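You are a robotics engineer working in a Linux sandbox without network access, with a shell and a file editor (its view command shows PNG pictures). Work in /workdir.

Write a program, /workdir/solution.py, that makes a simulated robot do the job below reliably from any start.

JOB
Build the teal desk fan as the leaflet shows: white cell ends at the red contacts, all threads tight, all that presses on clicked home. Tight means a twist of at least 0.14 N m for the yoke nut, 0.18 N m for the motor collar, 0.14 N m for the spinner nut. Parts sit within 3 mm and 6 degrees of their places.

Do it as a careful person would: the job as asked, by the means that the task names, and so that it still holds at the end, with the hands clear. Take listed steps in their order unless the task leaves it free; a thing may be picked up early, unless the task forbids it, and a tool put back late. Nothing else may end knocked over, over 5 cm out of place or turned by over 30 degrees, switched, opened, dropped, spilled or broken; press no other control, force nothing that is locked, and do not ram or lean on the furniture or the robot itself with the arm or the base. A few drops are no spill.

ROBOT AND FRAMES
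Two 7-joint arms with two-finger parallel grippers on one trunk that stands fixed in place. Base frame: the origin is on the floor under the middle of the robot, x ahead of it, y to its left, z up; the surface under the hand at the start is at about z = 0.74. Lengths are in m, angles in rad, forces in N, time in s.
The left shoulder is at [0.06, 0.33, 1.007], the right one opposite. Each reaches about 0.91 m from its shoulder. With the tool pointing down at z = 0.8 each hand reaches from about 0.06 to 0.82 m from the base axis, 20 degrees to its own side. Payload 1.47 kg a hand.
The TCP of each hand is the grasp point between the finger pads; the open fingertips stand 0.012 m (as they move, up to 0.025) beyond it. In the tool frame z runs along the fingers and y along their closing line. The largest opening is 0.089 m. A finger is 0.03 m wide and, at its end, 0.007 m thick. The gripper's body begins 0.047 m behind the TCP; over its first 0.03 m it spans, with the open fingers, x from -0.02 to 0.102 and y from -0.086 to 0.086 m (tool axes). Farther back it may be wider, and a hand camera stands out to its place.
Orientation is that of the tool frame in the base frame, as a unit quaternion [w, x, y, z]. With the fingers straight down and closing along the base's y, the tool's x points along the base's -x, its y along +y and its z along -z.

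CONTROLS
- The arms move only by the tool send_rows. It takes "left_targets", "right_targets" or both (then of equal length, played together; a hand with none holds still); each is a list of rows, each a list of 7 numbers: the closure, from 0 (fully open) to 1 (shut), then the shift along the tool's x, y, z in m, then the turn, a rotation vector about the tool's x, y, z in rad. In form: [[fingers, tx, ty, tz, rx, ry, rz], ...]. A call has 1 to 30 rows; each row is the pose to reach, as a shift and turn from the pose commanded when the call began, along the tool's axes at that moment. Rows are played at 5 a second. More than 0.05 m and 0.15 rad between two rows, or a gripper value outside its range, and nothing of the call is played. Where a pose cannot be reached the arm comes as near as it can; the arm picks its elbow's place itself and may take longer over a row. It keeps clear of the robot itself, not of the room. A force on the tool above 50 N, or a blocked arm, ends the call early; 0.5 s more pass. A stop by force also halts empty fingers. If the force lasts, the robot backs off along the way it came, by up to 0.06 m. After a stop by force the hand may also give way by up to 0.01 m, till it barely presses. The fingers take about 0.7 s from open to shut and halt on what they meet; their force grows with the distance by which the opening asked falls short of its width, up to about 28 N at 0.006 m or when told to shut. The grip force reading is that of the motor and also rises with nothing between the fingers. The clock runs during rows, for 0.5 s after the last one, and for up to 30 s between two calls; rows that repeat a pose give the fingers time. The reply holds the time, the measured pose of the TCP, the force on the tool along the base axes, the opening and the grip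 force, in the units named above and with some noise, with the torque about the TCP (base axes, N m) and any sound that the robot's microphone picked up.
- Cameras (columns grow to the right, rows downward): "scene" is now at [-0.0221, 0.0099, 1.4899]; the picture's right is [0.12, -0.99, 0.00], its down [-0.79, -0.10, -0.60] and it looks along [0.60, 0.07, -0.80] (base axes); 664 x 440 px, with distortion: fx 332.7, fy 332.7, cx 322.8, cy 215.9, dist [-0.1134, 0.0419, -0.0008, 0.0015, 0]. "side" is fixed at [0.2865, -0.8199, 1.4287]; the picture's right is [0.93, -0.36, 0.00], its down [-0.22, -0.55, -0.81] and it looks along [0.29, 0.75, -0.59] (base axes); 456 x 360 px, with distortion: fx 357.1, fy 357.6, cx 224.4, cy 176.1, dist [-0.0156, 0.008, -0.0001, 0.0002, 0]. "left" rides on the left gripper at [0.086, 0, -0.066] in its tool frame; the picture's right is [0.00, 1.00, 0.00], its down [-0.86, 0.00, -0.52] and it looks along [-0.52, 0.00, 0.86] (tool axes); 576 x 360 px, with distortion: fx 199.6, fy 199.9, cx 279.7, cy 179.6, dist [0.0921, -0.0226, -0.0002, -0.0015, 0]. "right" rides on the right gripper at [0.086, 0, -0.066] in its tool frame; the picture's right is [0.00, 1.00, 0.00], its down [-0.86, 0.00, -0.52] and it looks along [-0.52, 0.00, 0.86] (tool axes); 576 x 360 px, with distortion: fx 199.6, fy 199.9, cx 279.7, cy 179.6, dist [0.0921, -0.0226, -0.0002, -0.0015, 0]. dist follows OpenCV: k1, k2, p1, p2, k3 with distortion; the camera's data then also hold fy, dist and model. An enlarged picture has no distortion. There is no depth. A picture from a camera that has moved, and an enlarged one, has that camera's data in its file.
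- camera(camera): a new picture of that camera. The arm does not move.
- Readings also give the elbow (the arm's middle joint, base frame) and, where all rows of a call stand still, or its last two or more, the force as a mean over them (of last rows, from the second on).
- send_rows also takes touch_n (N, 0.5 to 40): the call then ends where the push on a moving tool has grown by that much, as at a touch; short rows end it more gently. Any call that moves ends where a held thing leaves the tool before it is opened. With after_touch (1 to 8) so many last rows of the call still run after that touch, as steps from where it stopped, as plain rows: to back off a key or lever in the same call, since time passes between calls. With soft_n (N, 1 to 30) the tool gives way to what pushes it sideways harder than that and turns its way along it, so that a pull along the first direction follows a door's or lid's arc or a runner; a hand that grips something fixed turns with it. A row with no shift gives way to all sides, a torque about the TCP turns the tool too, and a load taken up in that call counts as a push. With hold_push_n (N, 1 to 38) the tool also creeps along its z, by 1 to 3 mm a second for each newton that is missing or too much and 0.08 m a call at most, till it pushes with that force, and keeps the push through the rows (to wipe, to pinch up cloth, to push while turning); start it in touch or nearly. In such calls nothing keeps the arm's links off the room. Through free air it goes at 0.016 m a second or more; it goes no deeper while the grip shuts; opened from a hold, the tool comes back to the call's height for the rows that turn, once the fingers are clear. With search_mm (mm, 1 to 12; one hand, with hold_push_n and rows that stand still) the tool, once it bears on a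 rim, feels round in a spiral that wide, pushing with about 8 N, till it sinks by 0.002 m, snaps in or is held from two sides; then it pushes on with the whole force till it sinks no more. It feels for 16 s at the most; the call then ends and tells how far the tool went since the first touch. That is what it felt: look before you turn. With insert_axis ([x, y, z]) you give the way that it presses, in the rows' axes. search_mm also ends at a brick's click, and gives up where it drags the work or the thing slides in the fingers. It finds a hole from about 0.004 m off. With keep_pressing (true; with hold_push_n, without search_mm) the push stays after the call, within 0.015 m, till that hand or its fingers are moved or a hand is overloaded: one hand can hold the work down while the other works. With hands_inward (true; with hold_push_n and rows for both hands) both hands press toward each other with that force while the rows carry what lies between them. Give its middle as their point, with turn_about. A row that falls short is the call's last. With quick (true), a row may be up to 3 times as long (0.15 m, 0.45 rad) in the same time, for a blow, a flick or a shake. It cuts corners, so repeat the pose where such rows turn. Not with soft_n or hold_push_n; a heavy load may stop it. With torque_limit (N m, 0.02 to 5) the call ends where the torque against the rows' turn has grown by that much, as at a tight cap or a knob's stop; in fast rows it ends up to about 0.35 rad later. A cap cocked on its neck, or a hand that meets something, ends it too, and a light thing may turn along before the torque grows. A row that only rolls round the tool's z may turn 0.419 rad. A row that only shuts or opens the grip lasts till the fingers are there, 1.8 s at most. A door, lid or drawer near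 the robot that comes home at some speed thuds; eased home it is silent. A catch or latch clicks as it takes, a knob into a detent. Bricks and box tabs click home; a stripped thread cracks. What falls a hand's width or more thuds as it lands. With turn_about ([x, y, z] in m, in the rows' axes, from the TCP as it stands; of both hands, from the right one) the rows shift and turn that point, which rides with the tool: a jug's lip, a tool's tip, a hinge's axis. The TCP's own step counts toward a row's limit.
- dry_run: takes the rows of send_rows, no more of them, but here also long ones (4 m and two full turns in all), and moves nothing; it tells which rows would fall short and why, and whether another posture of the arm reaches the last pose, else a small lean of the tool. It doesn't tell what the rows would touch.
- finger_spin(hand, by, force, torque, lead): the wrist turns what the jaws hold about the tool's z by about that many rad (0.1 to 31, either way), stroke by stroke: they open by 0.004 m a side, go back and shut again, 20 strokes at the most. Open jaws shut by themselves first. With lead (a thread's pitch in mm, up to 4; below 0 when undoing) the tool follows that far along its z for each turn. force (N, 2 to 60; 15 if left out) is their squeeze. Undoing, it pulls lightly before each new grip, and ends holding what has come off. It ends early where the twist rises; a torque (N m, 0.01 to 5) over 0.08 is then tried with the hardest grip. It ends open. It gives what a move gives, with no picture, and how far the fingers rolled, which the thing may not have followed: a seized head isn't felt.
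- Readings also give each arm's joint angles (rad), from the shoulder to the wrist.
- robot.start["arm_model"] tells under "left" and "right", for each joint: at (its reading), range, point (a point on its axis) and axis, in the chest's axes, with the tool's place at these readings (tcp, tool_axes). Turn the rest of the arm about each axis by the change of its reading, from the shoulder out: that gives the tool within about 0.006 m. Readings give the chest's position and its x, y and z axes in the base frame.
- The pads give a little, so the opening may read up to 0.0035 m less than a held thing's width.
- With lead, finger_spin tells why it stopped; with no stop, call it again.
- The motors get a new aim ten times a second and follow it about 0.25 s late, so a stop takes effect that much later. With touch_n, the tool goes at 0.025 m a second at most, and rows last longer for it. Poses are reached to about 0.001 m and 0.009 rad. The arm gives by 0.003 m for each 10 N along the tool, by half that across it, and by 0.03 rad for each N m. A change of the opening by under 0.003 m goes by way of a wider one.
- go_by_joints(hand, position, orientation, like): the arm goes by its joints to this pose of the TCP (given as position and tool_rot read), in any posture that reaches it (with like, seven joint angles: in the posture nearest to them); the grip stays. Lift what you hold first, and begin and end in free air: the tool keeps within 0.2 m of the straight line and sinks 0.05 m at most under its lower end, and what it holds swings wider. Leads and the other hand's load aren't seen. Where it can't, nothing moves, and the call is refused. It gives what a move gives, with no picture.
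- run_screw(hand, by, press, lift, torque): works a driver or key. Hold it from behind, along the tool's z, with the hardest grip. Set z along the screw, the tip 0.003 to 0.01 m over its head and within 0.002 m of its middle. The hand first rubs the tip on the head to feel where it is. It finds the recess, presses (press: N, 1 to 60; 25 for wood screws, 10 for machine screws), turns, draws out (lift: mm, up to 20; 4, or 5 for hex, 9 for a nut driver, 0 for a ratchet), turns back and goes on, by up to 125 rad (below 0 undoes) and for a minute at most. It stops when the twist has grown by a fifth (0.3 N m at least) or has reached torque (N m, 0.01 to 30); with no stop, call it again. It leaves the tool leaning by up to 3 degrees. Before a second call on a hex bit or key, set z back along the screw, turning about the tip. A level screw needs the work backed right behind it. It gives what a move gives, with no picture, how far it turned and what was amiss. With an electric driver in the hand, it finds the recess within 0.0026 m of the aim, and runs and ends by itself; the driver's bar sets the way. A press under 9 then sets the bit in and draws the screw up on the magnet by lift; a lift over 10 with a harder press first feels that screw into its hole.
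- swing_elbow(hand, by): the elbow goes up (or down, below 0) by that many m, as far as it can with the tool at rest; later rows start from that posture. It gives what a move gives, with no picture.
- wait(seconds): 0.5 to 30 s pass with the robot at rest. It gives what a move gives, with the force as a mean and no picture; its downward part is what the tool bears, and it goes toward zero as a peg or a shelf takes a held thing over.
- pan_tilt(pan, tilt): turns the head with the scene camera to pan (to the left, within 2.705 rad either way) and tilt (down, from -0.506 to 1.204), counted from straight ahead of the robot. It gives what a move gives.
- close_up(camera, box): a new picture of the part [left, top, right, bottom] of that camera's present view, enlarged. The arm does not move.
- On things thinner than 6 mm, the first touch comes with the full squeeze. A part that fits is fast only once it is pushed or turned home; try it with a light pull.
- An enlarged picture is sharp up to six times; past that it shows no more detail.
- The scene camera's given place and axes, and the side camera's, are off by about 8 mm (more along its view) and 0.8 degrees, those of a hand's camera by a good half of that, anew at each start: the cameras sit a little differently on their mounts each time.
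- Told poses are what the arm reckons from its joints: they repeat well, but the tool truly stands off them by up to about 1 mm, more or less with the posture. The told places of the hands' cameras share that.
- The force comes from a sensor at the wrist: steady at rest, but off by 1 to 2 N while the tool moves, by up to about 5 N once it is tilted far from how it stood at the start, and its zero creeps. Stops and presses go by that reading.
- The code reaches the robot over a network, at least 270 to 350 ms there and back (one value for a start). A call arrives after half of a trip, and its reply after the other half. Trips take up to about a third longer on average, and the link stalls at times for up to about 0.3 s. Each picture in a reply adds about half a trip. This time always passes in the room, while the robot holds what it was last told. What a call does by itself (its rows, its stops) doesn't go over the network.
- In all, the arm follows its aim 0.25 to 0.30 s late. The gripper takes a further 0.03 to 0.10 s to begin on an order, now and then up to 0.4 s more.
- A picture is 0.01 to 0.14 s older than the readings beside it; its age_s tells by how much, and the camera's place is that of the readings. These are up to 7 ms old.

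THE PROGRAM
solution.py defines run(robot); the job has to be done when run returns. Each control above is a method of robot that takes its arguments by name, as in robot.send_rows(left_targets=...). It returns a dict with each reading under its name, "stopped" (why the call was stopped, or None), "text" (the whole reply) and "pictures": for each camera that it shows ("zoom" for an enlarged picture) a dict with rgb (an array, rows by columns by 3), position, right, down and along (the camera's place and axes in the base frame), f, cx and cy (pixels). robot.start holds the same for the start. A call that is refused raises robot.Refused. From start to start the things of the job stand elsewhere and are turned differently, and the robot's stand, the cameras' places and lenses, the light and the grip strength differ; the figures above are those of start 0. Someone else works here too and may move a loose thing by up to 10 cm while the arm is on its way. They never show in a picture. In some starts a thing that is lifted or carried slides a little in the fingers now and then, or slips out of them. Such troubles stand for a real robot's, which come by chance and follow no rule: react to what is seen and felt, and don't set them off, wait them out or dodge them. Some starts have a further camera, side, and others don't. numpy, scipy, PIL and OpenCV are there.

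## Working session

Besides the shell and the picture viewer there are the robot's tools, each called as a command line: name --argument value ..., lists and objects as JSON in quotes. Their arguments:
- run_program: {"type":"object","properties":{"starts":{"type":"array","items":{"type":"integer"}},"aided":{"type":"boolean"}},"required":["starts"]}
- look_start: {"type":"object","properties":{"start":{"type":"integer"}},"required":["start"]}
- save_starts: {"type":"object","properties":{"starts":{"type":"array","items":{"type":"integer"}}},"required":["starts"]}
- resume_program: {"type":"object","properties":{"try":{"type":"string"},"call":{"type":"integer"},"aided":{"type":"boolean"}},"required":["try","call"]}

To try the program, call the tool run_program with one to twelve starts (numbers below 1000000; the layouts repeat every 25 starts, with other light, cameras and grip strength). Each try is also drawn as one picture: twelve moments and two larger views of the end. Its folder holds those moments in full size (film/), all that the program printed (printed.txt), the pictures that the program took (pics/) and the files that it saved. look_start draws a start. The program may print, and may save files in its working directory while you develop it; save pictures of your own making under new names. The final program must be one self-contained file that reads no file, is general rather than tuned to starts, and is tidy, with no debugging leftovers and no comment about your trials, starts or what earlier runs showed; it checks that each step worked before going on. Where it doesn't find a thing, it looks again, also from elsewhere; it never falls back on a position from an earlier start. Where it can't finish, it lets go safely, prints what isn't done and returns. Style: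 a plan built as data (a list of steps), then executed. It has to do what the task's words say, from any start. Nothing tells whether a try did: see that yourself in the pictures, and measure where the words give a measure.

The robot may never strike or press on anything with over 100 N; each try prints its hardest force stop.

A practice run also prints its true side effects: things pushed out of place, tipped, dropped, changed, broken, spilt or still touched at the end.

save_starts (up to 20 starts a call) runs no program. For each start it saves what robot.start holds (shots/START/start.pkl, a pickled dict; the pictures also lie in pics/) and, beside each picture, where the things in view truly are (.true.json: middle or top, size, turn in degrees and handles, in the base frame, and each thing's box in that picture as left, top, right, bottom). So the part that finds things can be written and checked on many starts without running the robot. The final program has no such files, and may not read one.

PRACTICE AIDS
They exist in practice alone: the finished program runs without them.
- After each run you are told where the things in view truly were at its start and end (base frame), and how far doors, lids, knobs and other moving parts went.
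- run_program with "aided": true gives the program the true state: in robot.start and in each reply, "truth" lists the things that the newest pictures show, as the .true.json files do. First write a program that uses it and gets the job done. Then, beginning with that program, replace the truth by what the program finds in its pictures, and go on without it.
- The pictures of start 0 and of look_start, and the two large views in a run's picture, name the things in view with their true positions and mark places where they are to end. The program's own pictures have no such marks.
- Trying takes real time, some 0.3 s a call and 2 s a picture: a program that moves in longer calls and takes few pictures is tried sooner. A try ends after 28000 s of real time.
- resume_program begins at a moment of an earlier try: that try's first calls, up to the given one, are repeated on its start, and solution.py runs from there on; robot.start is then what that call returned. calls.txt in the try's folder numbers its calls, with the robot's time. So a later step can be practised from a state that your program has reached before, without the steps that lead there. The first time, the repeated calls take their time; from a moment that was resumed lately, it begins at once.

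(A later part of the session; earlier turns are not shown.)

```bash
cd /workdir; ls; wc -l src/*.py; cat src/builder.py
```

```text
dev
pics
runs
shots
solution.py
src
start0
v
   217 src/arm.py
   278 src/builder.py
   210 src/detect.py
   203 src/eyes.py
    94 src/geom.py
   120 src/grips.py
   376 src/handler.py
   130 src/parts.py
   194 src/picture.py
   189 src/shape.py
   116 src/world.py
  2127 total


# --------------------------------------------------------------------------
# Building the fan
# --------------------------------------------------------------------------

@dataclass(frozen=True)
class Step:
    """A part, the part that it goes on, its place there, and how it is put in.

    It first meets its host entry above that place. From view (back, up) the hand's camera sees both.
    """
    title: str
    shape: Shape
    action: str
    host: str = None
    place: np.ndarray = None
    entry: float = 0.0
    view: tuple = (0.0, 0.03)
    mark: Shape = None
    force: float = 2.5
    click: bool = False
    start: float = 0.0
    spare: float = 4 * MM
    torque: float = 0.0
    stroke: float = 0.0
    turns: tuple = None


class Builder(Handler):
    def prepare(self):
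        self.world.bench = flat(0.62, 0, TABLE_Z)
        for arm in self.arms:
            arm.swing(arm.rest)
        self.eyes.find_bench()
        self.eyes.survey()

    def in_the_way(self, base, T):
        box = np.array([[BASE.corners.min(0), BASE.corners.max(0)]])
        return [part for part, gap in self.world.gaps(T, box, [base]).items() if gap + part.doubt < 0.022]

    def choose_site(self, base):
        """A place for the base that both arms reach, away from the bench's edge and with little on it."""
        def cost(T):
            edge = apply(inv(self.world.bench), T[:3, 3])[0] - BENCH.corners[:, 0].min()
            things = sum(100 if part.shape is RACK else 1 for part in self.in_the_way(base, T))
            return things + 25 * max(0, 0.19 - edge) + 60 * norm((T[:3, 3] - (0.41, 0, TABLE_Z)) * (1, 1.3, 1)) ** 2

        return min((flat(*place, -math.pi / 2) for place in grid((0.41, 0, TABLE_Z), 0.12, 0.015)), key=cost)

    def set_up(self, step):
        """Stands the base where both hands can work on it."""
        base = self.world.parts["base"]
        first, second = sorted(self.arms, key=lambda arm: norm(arm.shoulder - base.middle))
        if not first.calibrated:
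            self.calibrate(first, base)
        if norm(base.pose[:3, 3] - self.site) > 0.02 or abs(yaw_of(base.pose) + math.pi / 2) > 0.1:
            T = self.choose_site(base)
            self.site = T[:3, 3]
            trace("site", self.site, [part.name for part in self.in_the_way(base, T)])
            if not second.calibrated and second.sign * base.middle[1] > -0.1:
                self.calibrate(second, base)
            for part in self.in_the_way(base, T):
                self.fetch(part)
            self.set_down(self.bring(BASE, T), T)
        for arm in self.arms:
            if not arm.calibrated:
                self.calibrate(arm, base)
        base.fitted = True

    def placings(self, arm, shape, hold, width, T, turns=None):
        """Costs and tool poses that put a part so held at T, cheapest first."""
        found = []
        for like in likenesses(shape, T):
            tool = like @ inv(hold)
            joints = arm.solve(tool)
            if turns and min(abs(wrap(yaw_of(inv(T) @ tool) - math.radians(turn))) for turn in turns) > 0.14:
                continue
            if joints is not None:
                room = self.world.room(arm, tool, min(OPEN, width + 4 * MM), [part for part in self.world.loose() if part.shape is shape])
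                least = min(distance + (thing.doubt if thing else FAR) for thing, distance in room.items())
                if least > -0.5 * MM:
                    found.append((0.1 * joints[6] ** 2 + 0.3 * abs(yaw_of(tool)), like))
        return sorted(found, key=lambda item: item[0])

    def fitting_grasps(self, arms, parts, T):
        """Grasps with an upright hand after which the part can be put at T."""
        costs = {}
        for arm, part in itertools.product(arms, parts):
            for grasp in self.grasps(arm, part, FITTING_GRIPS[part.shape]):
                key = (arm, grasp.hold.tobytes())
                if key not in costs:
                    costs[key] = [cost for cost, _ in self.placings(arm, part.shape, grasp.hold, grasp.width, T)]
                if costs[key]:
                    grasp.cost += costs[key][0] + 0.5 * (norm(arm.pose[:3, 3] - arm.rest[:3, 3]) < 0.02)
                    yield grasp

    def bring(self, shape, T):
        """Picks up a part of that shape, so that it can be put at T."""
        for _ in range(4):
            parts = [part for part in self.world.loose() if part.shape is shape]
            upright = [part for part in parts if tilt_of(part.pose) < 0.4]
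            if not upright:
                raise Trouble(f"the {parts[0].name} has toppled")
            arm = self.pick(lambda: self.fitting_grasps(self.arms, upright, T))
            if arm:
                return arm
            self.fetch(min(upright, key=lambda part: min(norm(part.middle - arm.shoulder) for arm in self.arms)))
        raise Trouble(f"the {parts[0].name} cannot be taken up")

    def recover(self):
        """Frees the hands and finds whatever is lost."""
        for arm in self.arms:
            if arm.held:
                self.set_down(arm, self.resting_place(arm))
            self.open_up(arm)
        for part in self.world.parts.values():
            if part.pose is None and part.shape is not RACK:
                self.find(part)

    def locate(self, part, picture, mark=None, held=None):
        """Fits a fitted part's place on its level, where the other parts of the fan may hide it."""
        picture, mark = copy.copy(picture), mark or part.shape
        picture.screens, picture.taken = list(picture.screens), picture.taken.copy()
        for other in self.world.fan():
            if other is not part:
                picture.screen(other.shape, other.pose)
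        sight = None
        for x, y, turn in [(0, 0, 0)] + [(0, 0, 1.7 * k) for k in (-1, 1, -2, 2) if mark.period] + RING:
            other = fit(mark, [picture], part.pose @ flat_mm(x, y, 0, turn), on_level(mark, 2 * MM, 0.02), 2.5 * MM)
            if sight is None or other.agreement > sight.agreement + 0.02:
                sight = other
        sight.values = twist(inv(part.pose) @ sight.pose)
        trace("locate", part.name, sight.agreement, sight.share, sight.values * 1000, sight, picture, mark)
        return sight

    def sight_up(self, arm, step):
        """Looks at the part in the hand and at its place; gives the part's pose at that place."""
        part, host = arm.held, self.world.parts[step.host]
        like = self.placings(arm, part.shape, arm.hold, arm.width, host.pose @ step.place, step.turns)[0][1]
        place = inv(host.pose) @ like
        self.travel(arm, like @ inv(arm.hold) @ pose((-step.view[0], 0, -step.entry - step.view[1])))
        self.feel(arm)
        picture = arm.photo(bounds(step.mark or host.shape, host.pose, 8 * MM))
        picture.screen(part.shape, arm.pose @ arm.hold)
        sight = self.locate(host, picture, step.mark)
        change = sight.pose @ inv(host.pose)
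        for other in self.world.fan():
            other.pose = change @ other.pose
        return host.pose @ place

    def lower(self, arm, step, goal, height):
        """Lowers the part until it is that high above its place or bears on something; gives the force in free air."""
        self.check(arm, arm.follow(raised(goal, step.entry + 0.6 * step.view[1]), raised(goal, step.entry + 4 * MM)))
        free = arm.force[2]
        arm.sounds.clear()
        slowing = [raised(goal, height + k * MM) for k in (3.5, 2, 1, 0) if height + k * MM < step.entry + 4 * MM]
        reply = arm.follow(*slowing, touch_n=3, step=2 * MM)
        trace("lower", (arm.pose - goal)[:3, 3] * 1000, arm.force, arm.sounds, reply["stopped"])
        return free

    def press(self, arm, goal, force, free, click=False):
        """Presses down little by little, up to a force or a click; gives the height above the goal."""
        for _ in range(60):
            height = (arm.pose - goal)[2, 3]
            if arm.force[2] - free > force or height < -SEATED or click and "snap" in arm.sounds and height < SEATED:
                break
            self.check(arm, arm.follow(raised(arm.aim, -0.7 * MM - 0.1 * MM * max(0, arm.force[2] - free))))
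            trace("press", (arm.aim - goal)[2, 3] * 1000, (arm.pose - goal)[:3, 3] * 1000, arm.force, arm.sounds)
        return height

    def ease(self, arm):
        """Takes the push off the tool."""
        return raised(arm.aim, (arm.pose - arm.aim)[2, 3])

    def finish(self, arm, step, T):
        """Lets go of the part at T and looks that it has stayed there."""
        part = arm.held
        arm.follow(self.ease(arm))
        part.fitted = True
        self.let_go(arm, T, step.spare)
        sight = self.locate(part, arm.photo(bounds(part.shape, T, 15 * MM)))
        trace("after", part.name, twist(inv(self.world.parts[step.host].pose) @ sight.pose) * 1000, arm.sounds)
        if sight.agreement > 0.5:
            part.pose = sight.pose

    def put_in(self, step):
        """Lays a part into its place, and presses it until it clicks if it is one that does."""
        arm = self.bring(step.shape, self.world.parts[step.host].pose @ step.place)
        for miss in MISSES[:2]:
            T = self.sight_up(arm, step)
            goal = shifted(T @ inv(arm.hold), miss)
            free = self.lower(arm, step, goal, 2.2 * MM)
            height = self.press(arm, goal, step.force, free, step.click)
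            if abs(height) < SEATED and ("snap" in arm.sounds or not step.click):
                return self.finish(arm, step, T)
            trace("NOT HOME", height * 1000)
            if height < SEATED:
                return self.finish(arm, step, T)
            self.check(arm, arm.follow(raised(goal, step.entry + 0.6 * step.view[1])))
        raise Trouble(f"the {arm.held.name} does not go home")

    def stroke(self, arm, T, angle, **options):
        """Turns the part at T about its axis."""
        tool = arm.aim
        axis = pose(np.r_[T[:2, 3], 0])
        if norm((T - tool)[:2, 3]) < 0.1 * MM and tilt_of(tool @ DOWN) < 1e-4:
            legs = [tool @ flat(yaw=angle)]
        else:
            legs = [axis @ flat(yaw=-part) @ inv(axis) @ tool for part in np.linspace(0, angle, int(abs(angle) / 0.13) + 2)[1:]]
        return arm.follow(*legs, **options)

    def screw_on(self, step):
        """Runs a nut down its thread, stroke by stroke, and tightens it."""
        arm = self.bring(step.shape, self.world.parts[step.host].pose @ step.place)
        T = self.sight_up(arm, step) @ flat(yaw=step.stroke / 2)
        goal = T @ inv(arm.hold)
        free = self.lower(arm, step, goal, step.start + 2.2 * MM)
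        height = self.press(arm, goal, 3, free)
        upright = tool_down(*T[:2, 3], goal[2, 3], yaw_of(goal))
        for k in range(int((step.start / PITCH + 3) * 2 * math.pi / step.stroke)):
            before = arm.pose[2, 3]
            reply = self.stroke(arm, T, step.stroke, torque_limit=0.1)
            height += arm.pose[2, 3] - before
            trace("stroke", k, height * 1000, (arm.pose - upright)[:3, 3] * 1000, rotvec(inv(upright) @ arm.pose)[2], arm.force, arm.torque, arm.gap * 1000, arm.sounds, reply["stopped"])
            again = raised(upright, height)
            arm.follow(self.ease(arm), arm.width + 8 * MM, again @ flat(yaw=yaw_of(inv(again) @ arm.aim)), again, 0.0, raised(again, -1.2 * MM))
            if reply["stopped"]:
                break
        self.press(arm, goal, 7, free)
        for k in range(int(step.stroke / 0.1)):
            arm.follow(arm.aim @ flat(yaw=0.1))
            trace("tighten", (arm.pose - upright)[:3, 3] * 1000, rotvec(inv(upright) @ arm.pose)[2], arm.force, arm.torque, arm.gap * 1000, arm.sounds)
            if arm.torque[2] > step.torque + CONFIG.get("over", 10) / 100:
                break
        self.finish(arm, step, T)


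SEATED = 3 * MM
PITCH = 1.5 * MM
RING = [(3.5 * math.cos(k * math.pi / 3), 3.5 * math.sin(k * math.pi / 3), 0) for k in range(6)]
MISSES = [np.array([x, y, 0]) * MM for x, y in ((0, 0), (0, 0), (1, 0), (-1, 0), (0, 1), (0, -1))]

SHAFT_TOP = Shape(0, *MOTOR.solids[1:])

PLAN = [
    Step("base", BASE, "set_up"),
    *(Step("weight", WEIGHT, "put_in", "base", flat_mm(51.8 * k, 14, 4), 8 * MM, spare=1.7 * MM) for k in BOTH),
    *(Step("cell", CELL, "put_in", "base", flat_mm(0, y, 7.6), 14 * MM, force=22, click=True, spare=1.7 * MM) for y in CELL_ROWS),
    Step("dial board", BOARD, "put_in", "base", flat_mm(0, -42, 8), 6 * MM, force=14, click=True),
    Step("shell", SHELL, "put_in", "base", flat_mm(0, 0, 7), 37 * MM, (0.09, 0.03), force=14, click=True),
    *(Step("knob", KNOB, "put_in", "shell", flat_mm(22 * k, -42, 28), 13 * MM, force=6, click=True) for k in BOTH),
    Step("yoke", YOKE, "put_in", "shell", flat_mm(0, 14, 27.3), 24 * MM),
    Step("yoke nut", NUT, "screw_on", "shell", flat_mm(0, 14, 32.9), 18 * MM, torque=0.14, stroke=1.7, start=8 * MM, turns=(90, 270)),
    Step("drum", DRUM, "put_in", "yoke", flat_mm(0, 0, 65.8), 47 * MM, (0.05, 0.02)),
    *(Step("clip", CLIP, "put_in", "yoke", flat_mm(76 * k, 0, 105.5), 9 * MM, force=10, click=True) for k in BOTH),
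    Step("motor", MOTOR, "put_in", "drum", flat_mm(0, 0, 3.5), 18 * MM, (0.0, 0.04)),
    Step("collar", COLLAR, "screw_on", "motor", flat_mm(0, 0, 9.8), 46 * MM, (0.02, 0.02), torque=0.18, stroke=2.8, start=6.5 * MM),
    Step("impeller", IMPELLER, "put_in", "motor", flat_mm(0, 0, 27.5), 29 * MM, (0.06, 0.03)),
    Step("spinner nut", SPINNER, "screw_on", "motor", flat_mm(0, 0, 46.5), 10 * MM, torque=0.14, stroke=2.8, start=5.5 * MM),
    Step("grille", GRILLE, "put_in", "drum", flat_mm(0, 0, 47.5), 18 * MM, (0.07, 0.03), force=14, click=True),
    Step("cap", CAP, "put_in", "grille", flat_mm(0, 0, 26.2), 7 * MM, force=10, click=True),
]


def run(robot):
    builder = Builder(robot)
    for number, step in enumerate(dev_steps(builder)):
        for attempt in range(5):
            try:
                builder.recover()
                getattr(builder, step.action)(step)
                break
            except Trouble as trouble:
                print(f"{step.title}: {trouble}")
                trace("TROUBLE", trouble)
        else:
            return
```

```bash
cd /workdir; cat /tmp/new_builder.txt; cat src/arm.py
```

```text
    def fitting_grasps(self, parts, step, T):
        """Grasps with an upright hand after which the part can be put at T."""
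        costs = {}
        upright = [part for part in parts if not toppled(part.pose)]
        for grasp in self.reachable(upright, functools.partial(named_grasps, grips=FITTING_GRIPS[step.shape])):
            arm, key = grasp.arm, (grasp.arm, grasp.hold.tobytes())
            if key not in costs:
                costs[key] = [cost for cost, _ in self.placings(arm, step, grasp.hold, grasp.width, T)]
            if costs[key]:
                grasp.cost += costs[key][0] + 0.5 * (norm(arm.pose[:3, 3] - arm.rest[:3, 3]) < 0.02)
                yield grasp

    def bring(self, step, T):
        """Picks up the step's part so that it can be put at T, after fetching it or standing it up if need be."""
        for _ in range(7):
            parts = [part for part in self.world.loose() if part.shape is step.shape]
            arm = self.pick(lambda: self.fitting_grasps(parts, step, T))
            if arm:
                return arm
            part = min(parts, key=lambda part: toppled(part.pose) + min(norm(part.middle - arm.shoulder) for arm in self.arms))
            if not (toppled(part.pose) and self.stand_up(part)):
                self.fetch(part)
        raise Trouble(f"the {step.title} cannot be taken up")

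    # Putting a part in

    def sight_up(self, arm, step):
        """Looks at the part in the hand and at its place; gives the part's pose at that place."""
        part, host = arm.held, self.world.parts[step.host]
        for _ in range(2):
            placings = self.placings(arm, step, arm.hold, arm.width, host.pose @ step.place)
            if not placings:
                raise Trouble(f"the {part.name} is not held so that it can be put in")
            like = placings[0][1]
            place = inv(host.pose) @ like
            self.travel(arm, like @ inv(arm.hold) @ pose((-step.view[0], 0, -step.entry - step.view[1])))
            self.feel(arm)
            picture = arm.photo(bounds(host.shape, host.pose, 10 * MM))
            picture.screen(part.shape, arm.pose @ arm.hold)
            sight = self.eyes.locate(host, picture)
            if sight.agreement > AGREED - 0.1:
                self.world.move_fan(host, sight.pose)
                return host.pose @ place
            self.set_down(arm, self.resting_place(arm))
            self.park(arm)
            self.eyes.find_fan()
            raise Trouble(f"the {host.name} is not where it was")

    def press(self, arm, goal, force, click=False):
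        """Presses down little by little, up to a force or a click; gives the height above the goal."""
        for _ in range(60):
            height = (arm.pose - goal)[2, 3]
            if arm.push > force or height < -SEATED or click and arm.clicked and height < SEATED:
                break
            self.check(arm, arm.follow(raised(arm.aim, -0.7 * MM - 0.1 * MM * max(0, arm.push))))
            trace("press", (arm.aim - goal)[2, 3] * 1000, (arm.pose - goal)[:3, 3] * 1000, arm.force, arm.sounds)
        return height

    def holds_fast(self, arm):
        """Tries with a light pull whether the part has caught."""
        here = arm.eased
        arm.follow(raised(here, 2.5 * MM), raised(here, 2.5 * MM), raised(here, 2.5 * MM))
        fast = arm.push < -2.2
        trace("pull", arm.push, (arm.pose - here)[2, 3] * 1000, arm.sounds)
        arm.follow(here)
        return fast

    def offers(self, step):
        """Lowers the step's part onto its place, and each further time lifts it and aims anew."""
        arm = self.bring(step, self.world.parts[step.host].pose @ step.place)
        for miss in MISSES:
            T = self.sight_up(arm, step) @ flat(yaw=step.stroke / 2)
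            goal = shifted(T @ inv(arm.hold), miss)
            above = raised(goal, step.entry + 0.6 * step.view[1])
            self.check(arm, arm.follow(above, raised(goal, step.entry + 4 * MM)))
            arm.tare()
            heights = [step.start + k * MM for k in (5.7, 4.2, 3.2, 2.2)]
            reply = arm.follow(*(raised(goal, h) for h in heights if h < step.entry + 4 * MM), touch_n=3, step=2 * MM)
            trace("lower", (arm.pose - goal)[:3, 3] * 1000, arm.force, arm.sounds, reply["stopped"])
            if arm.gap < arm.width - 4.5 * MM:
                self.check(arm, reply)
            yield arm, T, goal
            trace("NOT HOME", (arm.pose - goal)[2, 3] * 1000, arm.sounds)
            self.check(arm, arm.follow(raised(arm.aim, (above - arm.aim)[2, 3])))
        raise Trouble(f"the {arm.held.name} does not go home")

    def finish(self, arm, step, T):
        """Lets go of the part at T and looks that it has stayed there."""
        part = arm.held
        arm.follow(arm.eased)
        part.fitted = True
        self.done[step] = part
        self.let_go(arm, T, step.spare)
        sight = self.eyes.locate(part, arm.photo(bounds(part.shape, T, 15 * MM)))
        trace("after", part.name, twist(inv(self.world.parts[step.host].pose) @ sight.pose) * 1000, arm.sounds)
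        if sight.agreement > AGREED and norm((sight.pose - T)[:3, 3]) < 5 * MM:
            part.pose = sight.pose
        elif sight.agreement < 0.3:
            del self.done[step]
            part.lose()
            raise Trouble(f"the {part.name} has not stayed in its place")

    def put_in(self, step):
        """Lays a part into its place, and presses it until it clicks if it is one that does."""
        for arm, T, goal in self.offers(step):
            height = self.press(arm, goal, step.force, step.click)
            trace("height", height * 1000)
            if (arm.clicked or self.holds_fast(arm)) if step.click else abs(height) < SEATED:
                return self.finish(arm, step, T)

    # Threads

    def strokes(self, arm, T, angle, quick):
        """Turns the part on its thread, taking a new grip after each stroke; after quick strokes it turns slowly.

        Gives the number of each stroke that has run freely; ends with a fresh grip where the twist rises.
        """
        grip = tool_down(*T[:2, 3], arm.pose[2, 3], heading_of(arm.aim))
        for count in itertools.count(1):
            height, axis = arm.pose[2, 3], pose(np.r_[T[:2, 3], 0])
            turns = [angle] if count > 1 else np.linspace(0, angle, 23)[1:]
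            legs = [axis @ flat(yaw=-turn) @ inv(axis) @ arm.aim for turn in turns]
            reply = arm.follow(*legs, roll=0.4 if count <= quick else 0.1, torque_limit=0.09)
            grip = raised(grip, arm.pose[2, 3] - height)
            trace("stroke", count, (arm.pose @ arm.hold - T)[2, 3] * 1000, (arm.pose - grip)[:3, 3] * 1000, rotvec(inv(grip) @ arm.pose)[2], arm.force, arm.torque, arm.gap * 1000, arm.sounds, reply["stopped"])
            back = grip @ flat(yaw=yaw_of(inv(grip) @ arm.aim))
            arm.follow(arm.eased, arm.width + 8 * MM, back, grip, 0.0, raised(grip, -1.2 * MM))
            if arm.gap < arm.width - 4.5 * MM:
                self.check(arm, reply)
            if reply["stopped"]:
                return
            yield count

    def tighten(self, arm, step):
        """Turns on in small steps until the twist is safely over what is asked; tells whether it is."""
        start, wanted = arm.aim, step.torque + 0.08
        while arm.twist < wanted and yaw_of(inv(start) @ arm.aim) < step.stroke:
            turn = float(np.clip((wanted - arm.twist) / 2.5, 0.035, 0.1))
            self.check(arm, arm.follow(raised(arm.aim, -0.8 * MM * (arm.push < 6)) @ flat(yaw=turn)))
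            trace("tighten", yaw_of(inv(start) @ arm.pose), arm.push, arm.twist, arm.gap * 1000, arm.sounds)
        return arm.twist > step.torque + 0.03

    def screw_on(self, step):
        """Sets a nut on its thread, runs it down and tightens it."""
        needed = step.turns * 2 * math.pi / step.stroke
        for arm, T, goal in self.offers(step):
            height = self.press(arm, goal, 3)
            trace("height", height * 1000)
            if height > step.start + SEATED:
                continue
            count = 0
            while count < 1.5 * needed + 4:
                free = itertools.islice(self.strokes(arm, T, step.stroke, needed - count - 0.4), int(needed / 2) + 6 + int(needed) * (count == 0))
                count += 1 + sum(1 for _ in free)
                if self.tighten(arm, step):
                    return self.finish(arm, step, T)


# --------------------------------------------------------------------------
# The arms: kinematics, the hand's bulk, moves and cameras
# --------------------------------------------------------------------------

OPEN = 0.0889
DOWN = np.diag([1.0, -1.0, -1.0, 1.0])
UPPER_ARM, FOREARM, WRIST = (0.0525, 0.293), (-0.0775, 0.3425), (-0.076, 0.2469)
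STRETCH = 0.638
ROLL_LIMIT = 2.9


class Trouble(Exception):
    """Something did not go as planned; the step is looked at afresh."""


def fingertip(gap):
    """How far the fingertips stand beyond the TCP."""
    return math.sqrt(0.055 ** 2 - (0.035465 - (OPEN - gap) / 2) ** 2) - 0.030039


def tool_down(x, y, z, yaw=0.0, lean=0.0):
    """A tool pose with the camera on the side of yaw, and the fingers leaning that way."""
    return flat(x, y, z, yaw) @ pose(rotvec=(0, -lean, 0)) @ DOWN


def heading_of(T):
    """The side on which a tool's camera is."""
    return math.atan2(T[0, 1], -T[1, 1])


def lean_of(T):
    return math.atan2(T[2, 0], -T[2, 2])


def backed(T, distance):
    return T @ pose((0, 0, -distance))


@functools.lru_cache(maxsize=None)
def hand_boxes(gap):
    """Lowest and highest corners of boxes that hold the half of the hand on the tool's +y side."""
    pad, tip = gap / 2 / MM, fingertip(gap) / MM
    fingers = [(-15.5, pad, tip - deep, 15.5, pad + thick, tip - shallow)
               for shallow, deep, thick in ((0, 6, 8), (6, 14, 11), (14, 26, 16), (26, 40, 23), (40, 75, 36))]
    body = [(-20, 0, -80, 20, pad + 41, -47), (-40, 0, -160, 40, 60, -77),
            (60, 0, -95, 106, 26, -47), (0, 0, -160, 112, 28, -80), (-48, 0, -260, 48, 48, -150)]
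    return np.array(fingers + body).reshape(-1, 2, 3) * MM


def hand_corners(T, gap):
    corners = np.array([box[pick, [0, 1, 2]] for box in hand_boxes(round(gap, 3))
                        for pick in itertools.product((0, 1), repeat=3)])
    return apply(T, np.vstack([corners, corners * [1, -1, 1]]))


def box_distance(boxes, points):
    """For each point its distance from the nearest box; below 0 inside."""
    beyond = np.maximum(boxes[:, 0] - points[:, None], points[:, None] - boxes[:, 1])
    return (np.linalg.norm(np.maximum(beyond, 0), axis=2) + np.minimum(beyond.max(2), 0)).min(1)


@functools.lru_cache(maxsize=None)
def fingers_shape(gap):
    """The fingers as the hand's camera sees them."""
    return Shape(360, *(Solid(oblong(32, (high[1] - low[1]) / MM, 0, k * (high[1] + low[1]) / 2 / MM),
                              low[2] / MM, high[2] / MM) for low, high in hand_boxes(gap)[:5] for k in BOTH))


class Camera:
    """One of the robot's cameras, with what has been learnt about how it sits."""

    def __init__(self, robot, name):
        self.robot, self.name = robot, name
        self.lens = robot.start["pictures"][name]
        self.cast = colour_cast(self.lens["rgb"])
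        self.place = Picture(self.lens).told
        self.correction = np.eye(4)
        self.size = np.array(self.lens["rgb"].shape[1::-1])

    def box(self, points):
        """The part of the present view that holds the points."""
        local = apply(inv(self.place @ self.correction), points)
        xy = np.clip(local[:, :2] / np.maximum(local[:, 2:], 0.01), -1.5, 1.5)
        square = np.sum(xy ** 2, 1, keepdims=True)
        k1, k2 = self.lens.get("dist", (0, 0))[:2]
        pixels = self.lens["f"] * xy * (1 + k1 * square + k2 * square ** 2) + [self.lens["cx"], self.lens["cy"]]
        half = np.clip(np.ptp(np.clip(pixels, 0, self.size), axis=0) / 2, self.size / 12, self.size / 2)
        middle = np.clip((np.clip(pixels, 0, self.size).min(0) + np.clip(pixels, 0, self.size).max(0)) / 2,
                         half, self.size - half)
        return [int(x) for x in (*(middle - half), *(middle + half))]

    def enlarge(self, points=None):
        box = [0, 0, *map(int, self.size)] if points is None else self.box(points)
        return self.robot.close_up(camera=self.name, box=box)["pictures"]["zoom"]

    def photo(self, points=None):
        picture = Picture(self.enlarge(points), self.correction, self.cast)
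        self.place = picture.told
        return picture


class Arm:
    """An arm that is kept with its elbow up, and what its hand holds."""

    def __init__(self, robot, side):
        self.robot, self.side = robot, side
        self.sign = 1 if side == "left" else -1
        self.shoulder = np.array([0.06, 0.33 * self.sign, 1.007])
        self.rest = tool_down(0.27, 0.33 * self.sign, 1.22)
        self.camera = Camera(robot, side)
        self.mount, self.sounds = np.eye(4), []
        place = self.camera.place
        self.note(robot.start)
        self.mount = inv(self.pose) @ place
        self.aim, self.closure = self.pose, 0.0
        self.calibrated = False
        self.held, self.hold, self.width = None, None, 0.0

    def solve(self, T):
        """The joint angles for a tool pose, or None if it is out of comfortable reach."""
        upper, fore = math.hypot(*UPPER_ARM), math.hypot(*FOREARM)
        z, tcp = T[:3, 2], T[:3, 3] - self.shoulder
        front = np.cross(z, np.cross(UP, tcp))
        forward = front = front / norm(front)
        for _ in range(12):
            wrist = tcp - WRIST[1] * z + WRIST[0] * forward
            span = norm(wrist)
            if not 0.16 < span < STRETCH or norm(wrist[:2]) < 0.07:
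                return None
            azimuth, lean = math.atan2(wrist[1], wrist[0]), math.atan2(norm(wrist[:2]), wrist[2])
            q2 = lean - math.acos((upper ** 2 + span ** 2 - fore ** 2) / (2 * upper * span)) - math.atan2(*UPPER_ARM)
            q24 = lean + math.acos((fore ** 2 + span ** 2 - upper ** 2) / (2 * fore * span)) - math.atan2(*FOREARM)
            along = np.array([math.cos(azimuth) * math.sin(q24), math.sin(azimuth) * math.sin(q24), math.cos(q24)])
            before, forward = forward, along - (along @ z) * z + 1e-3 * math.copysign(1, along @ front) * front
            forward = forward / math.copysign(norm(forward), forward @ front)
            if norm(forward - before) < 2e-3:
                break
        else:
            return None
        hinge, across = np.cross(forward, z), np.array([-math.sin(azimuth), math.cos(azimuth), 0])
        q5 = math.atan2(np.cross(across, hinge) @ along, across @ hinge)
        q6 = math.atan2(along @ forward, along @ z)
        q7 = math.atan2(-T[:3, 1] @ forward, T[:3, 0] @ forward)
        if abs(q7) > ROLL_LIMIT or not 0 < q24 - q2 < 3.1 or q6 < -1.5 or abs(q2) > 1.9:
            return None
        return np.array([azimuth, q2, 0, q24 - q2, q5, q6, q7]) * [-self.sign, 1, 1, 1, -self.sign, 1, -self.sign]

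    def links(self, joints):
        """The tool pose for joint angles, and the places of the elbow and the wrist."""
        rolls = [flat(yaw=-self.sign * angle) for angle in joints[::2]]
        bends = [pose(rotvec=(0, angle, 0)) for angle in joints[1::2]]
        upper, fore, hand = (pose((ahead, 0, up)) for ahead, up in (UPPER_ARM, FOREARM, WRIST))
        elbow = pose(self.shoulder) @ rolls[0] @ bends[0] @ rolls[1] @ upper
        wrist = elbow @ bends[1] @ fore
        return wrist @ rolls[2] @ bends[2] @ hand @ rolls[3] @ flat(yaw=math.pi), elbow[:3, 3], wrist[:3, 3]

    def note(self, reply):
        w, *xyz = reply[self.side + "_tool_rot"]
        self.pose = pose(reply[self.side + "_position"], Rotation.from_quat([*xyz, w]).as_rotvec())
        self.camera.place = self.pose @ self.mount
        self.gap = reply[self.side + "_finger_gap"]
        self.force = np.array(reply[self.side + "_wrist_force"])
        self.torque = np.array(reply[self.side + "_wrist_torque"])
        self.joints = np.array(reply[self.side + "_joint angles"])
        for line in reply.get("text", "").splitlines():
            if line.startswith("heard"):
                self.sounds += re.findall("snap|pop|crack", line)
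        return reply

    def follow(self, *legs, step=0.045, roll=0.4, **options):
        """Moves in straight lines. A leg is a tool pose, or an opening of the fingers."""
        rows, last = [], np.zeros(6)
        for leg in legs:
            if np.isscalar(leg):
                self.closure = float(np.clip(1 - leg / OPEN, 0, 1))
                rows.append([self.closure, *last])
                continue
            goal = twist(inv(self.aim) @ leg)
            turn = roll if norm((goal - last)[:5]) < 1e-6 else min(roll, 0.14)
            count = math.ceil(max(norm((goal - last)[:3]) / step, norm((goal - last)[3:]) / turn, 1) - 1e-6)
            rows += [[self.closure, *(last + (goal - last) * (k + 1) / count)] for k in range(count)]
            last = goal
        rows = np.array(rows, float)
        reply = self.note(self.robot.send_rows(**{self.side + "_targets": rows.tolist()}, **options))
        reached = twist(inv(self.aim) @ self.pose)
        if reply["stopped"]:
            way = np.linspace(np.vstack([np.zeros(6), rows[:-1, 1:]]), rows[:, 1:], 50).reshape(-1, 6)
            last = way[np.argmin(np.linalg.norm((way - reached) * (1, 1, 1, 0.05, 0.05, 0.05), axis=1))]
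        self.aim = self.aim @ nudge(last)
        return reply

    def swing(self, T):
        """Goes to a tool pose by the joints, or in rows along the same way where the robot declines that."""
        x, y, z, w = Rotation.from_matrix(T[:3, :3]).as_quat()
        joints = self.solve(T)
        try:
            reply = self.note(self.robot.go_by_joints(
                hand=self.side, position=T[:3, 3].tolist(), orientation=[float(v) for v in (w, x, y, z)],
                like=joints.tolist()))
        except self.robot.Refused:
            trace("REFUSED", self.joints, joints)
            way = np.linspace(self.joints, joints, int(np.abs(joints - self.joints).max() / 0.3) + 2)
            for stop in [self.links(q)[0] for q in way[1:-1]] + [T]:
                reply = self.follow(stop)
                if reply["stopped"]:
                    break
            return reply
        self.aim = self.pose if reply["stopped"] else T
        return reply

    def photo(self, points=None):
        picture = self.camera.photo(points)
        self.pose = picture.told @ inv(self.mount)
        picture.screen(fingers_shape(round(self.gap, 3)), self.pose)
        return picture
```

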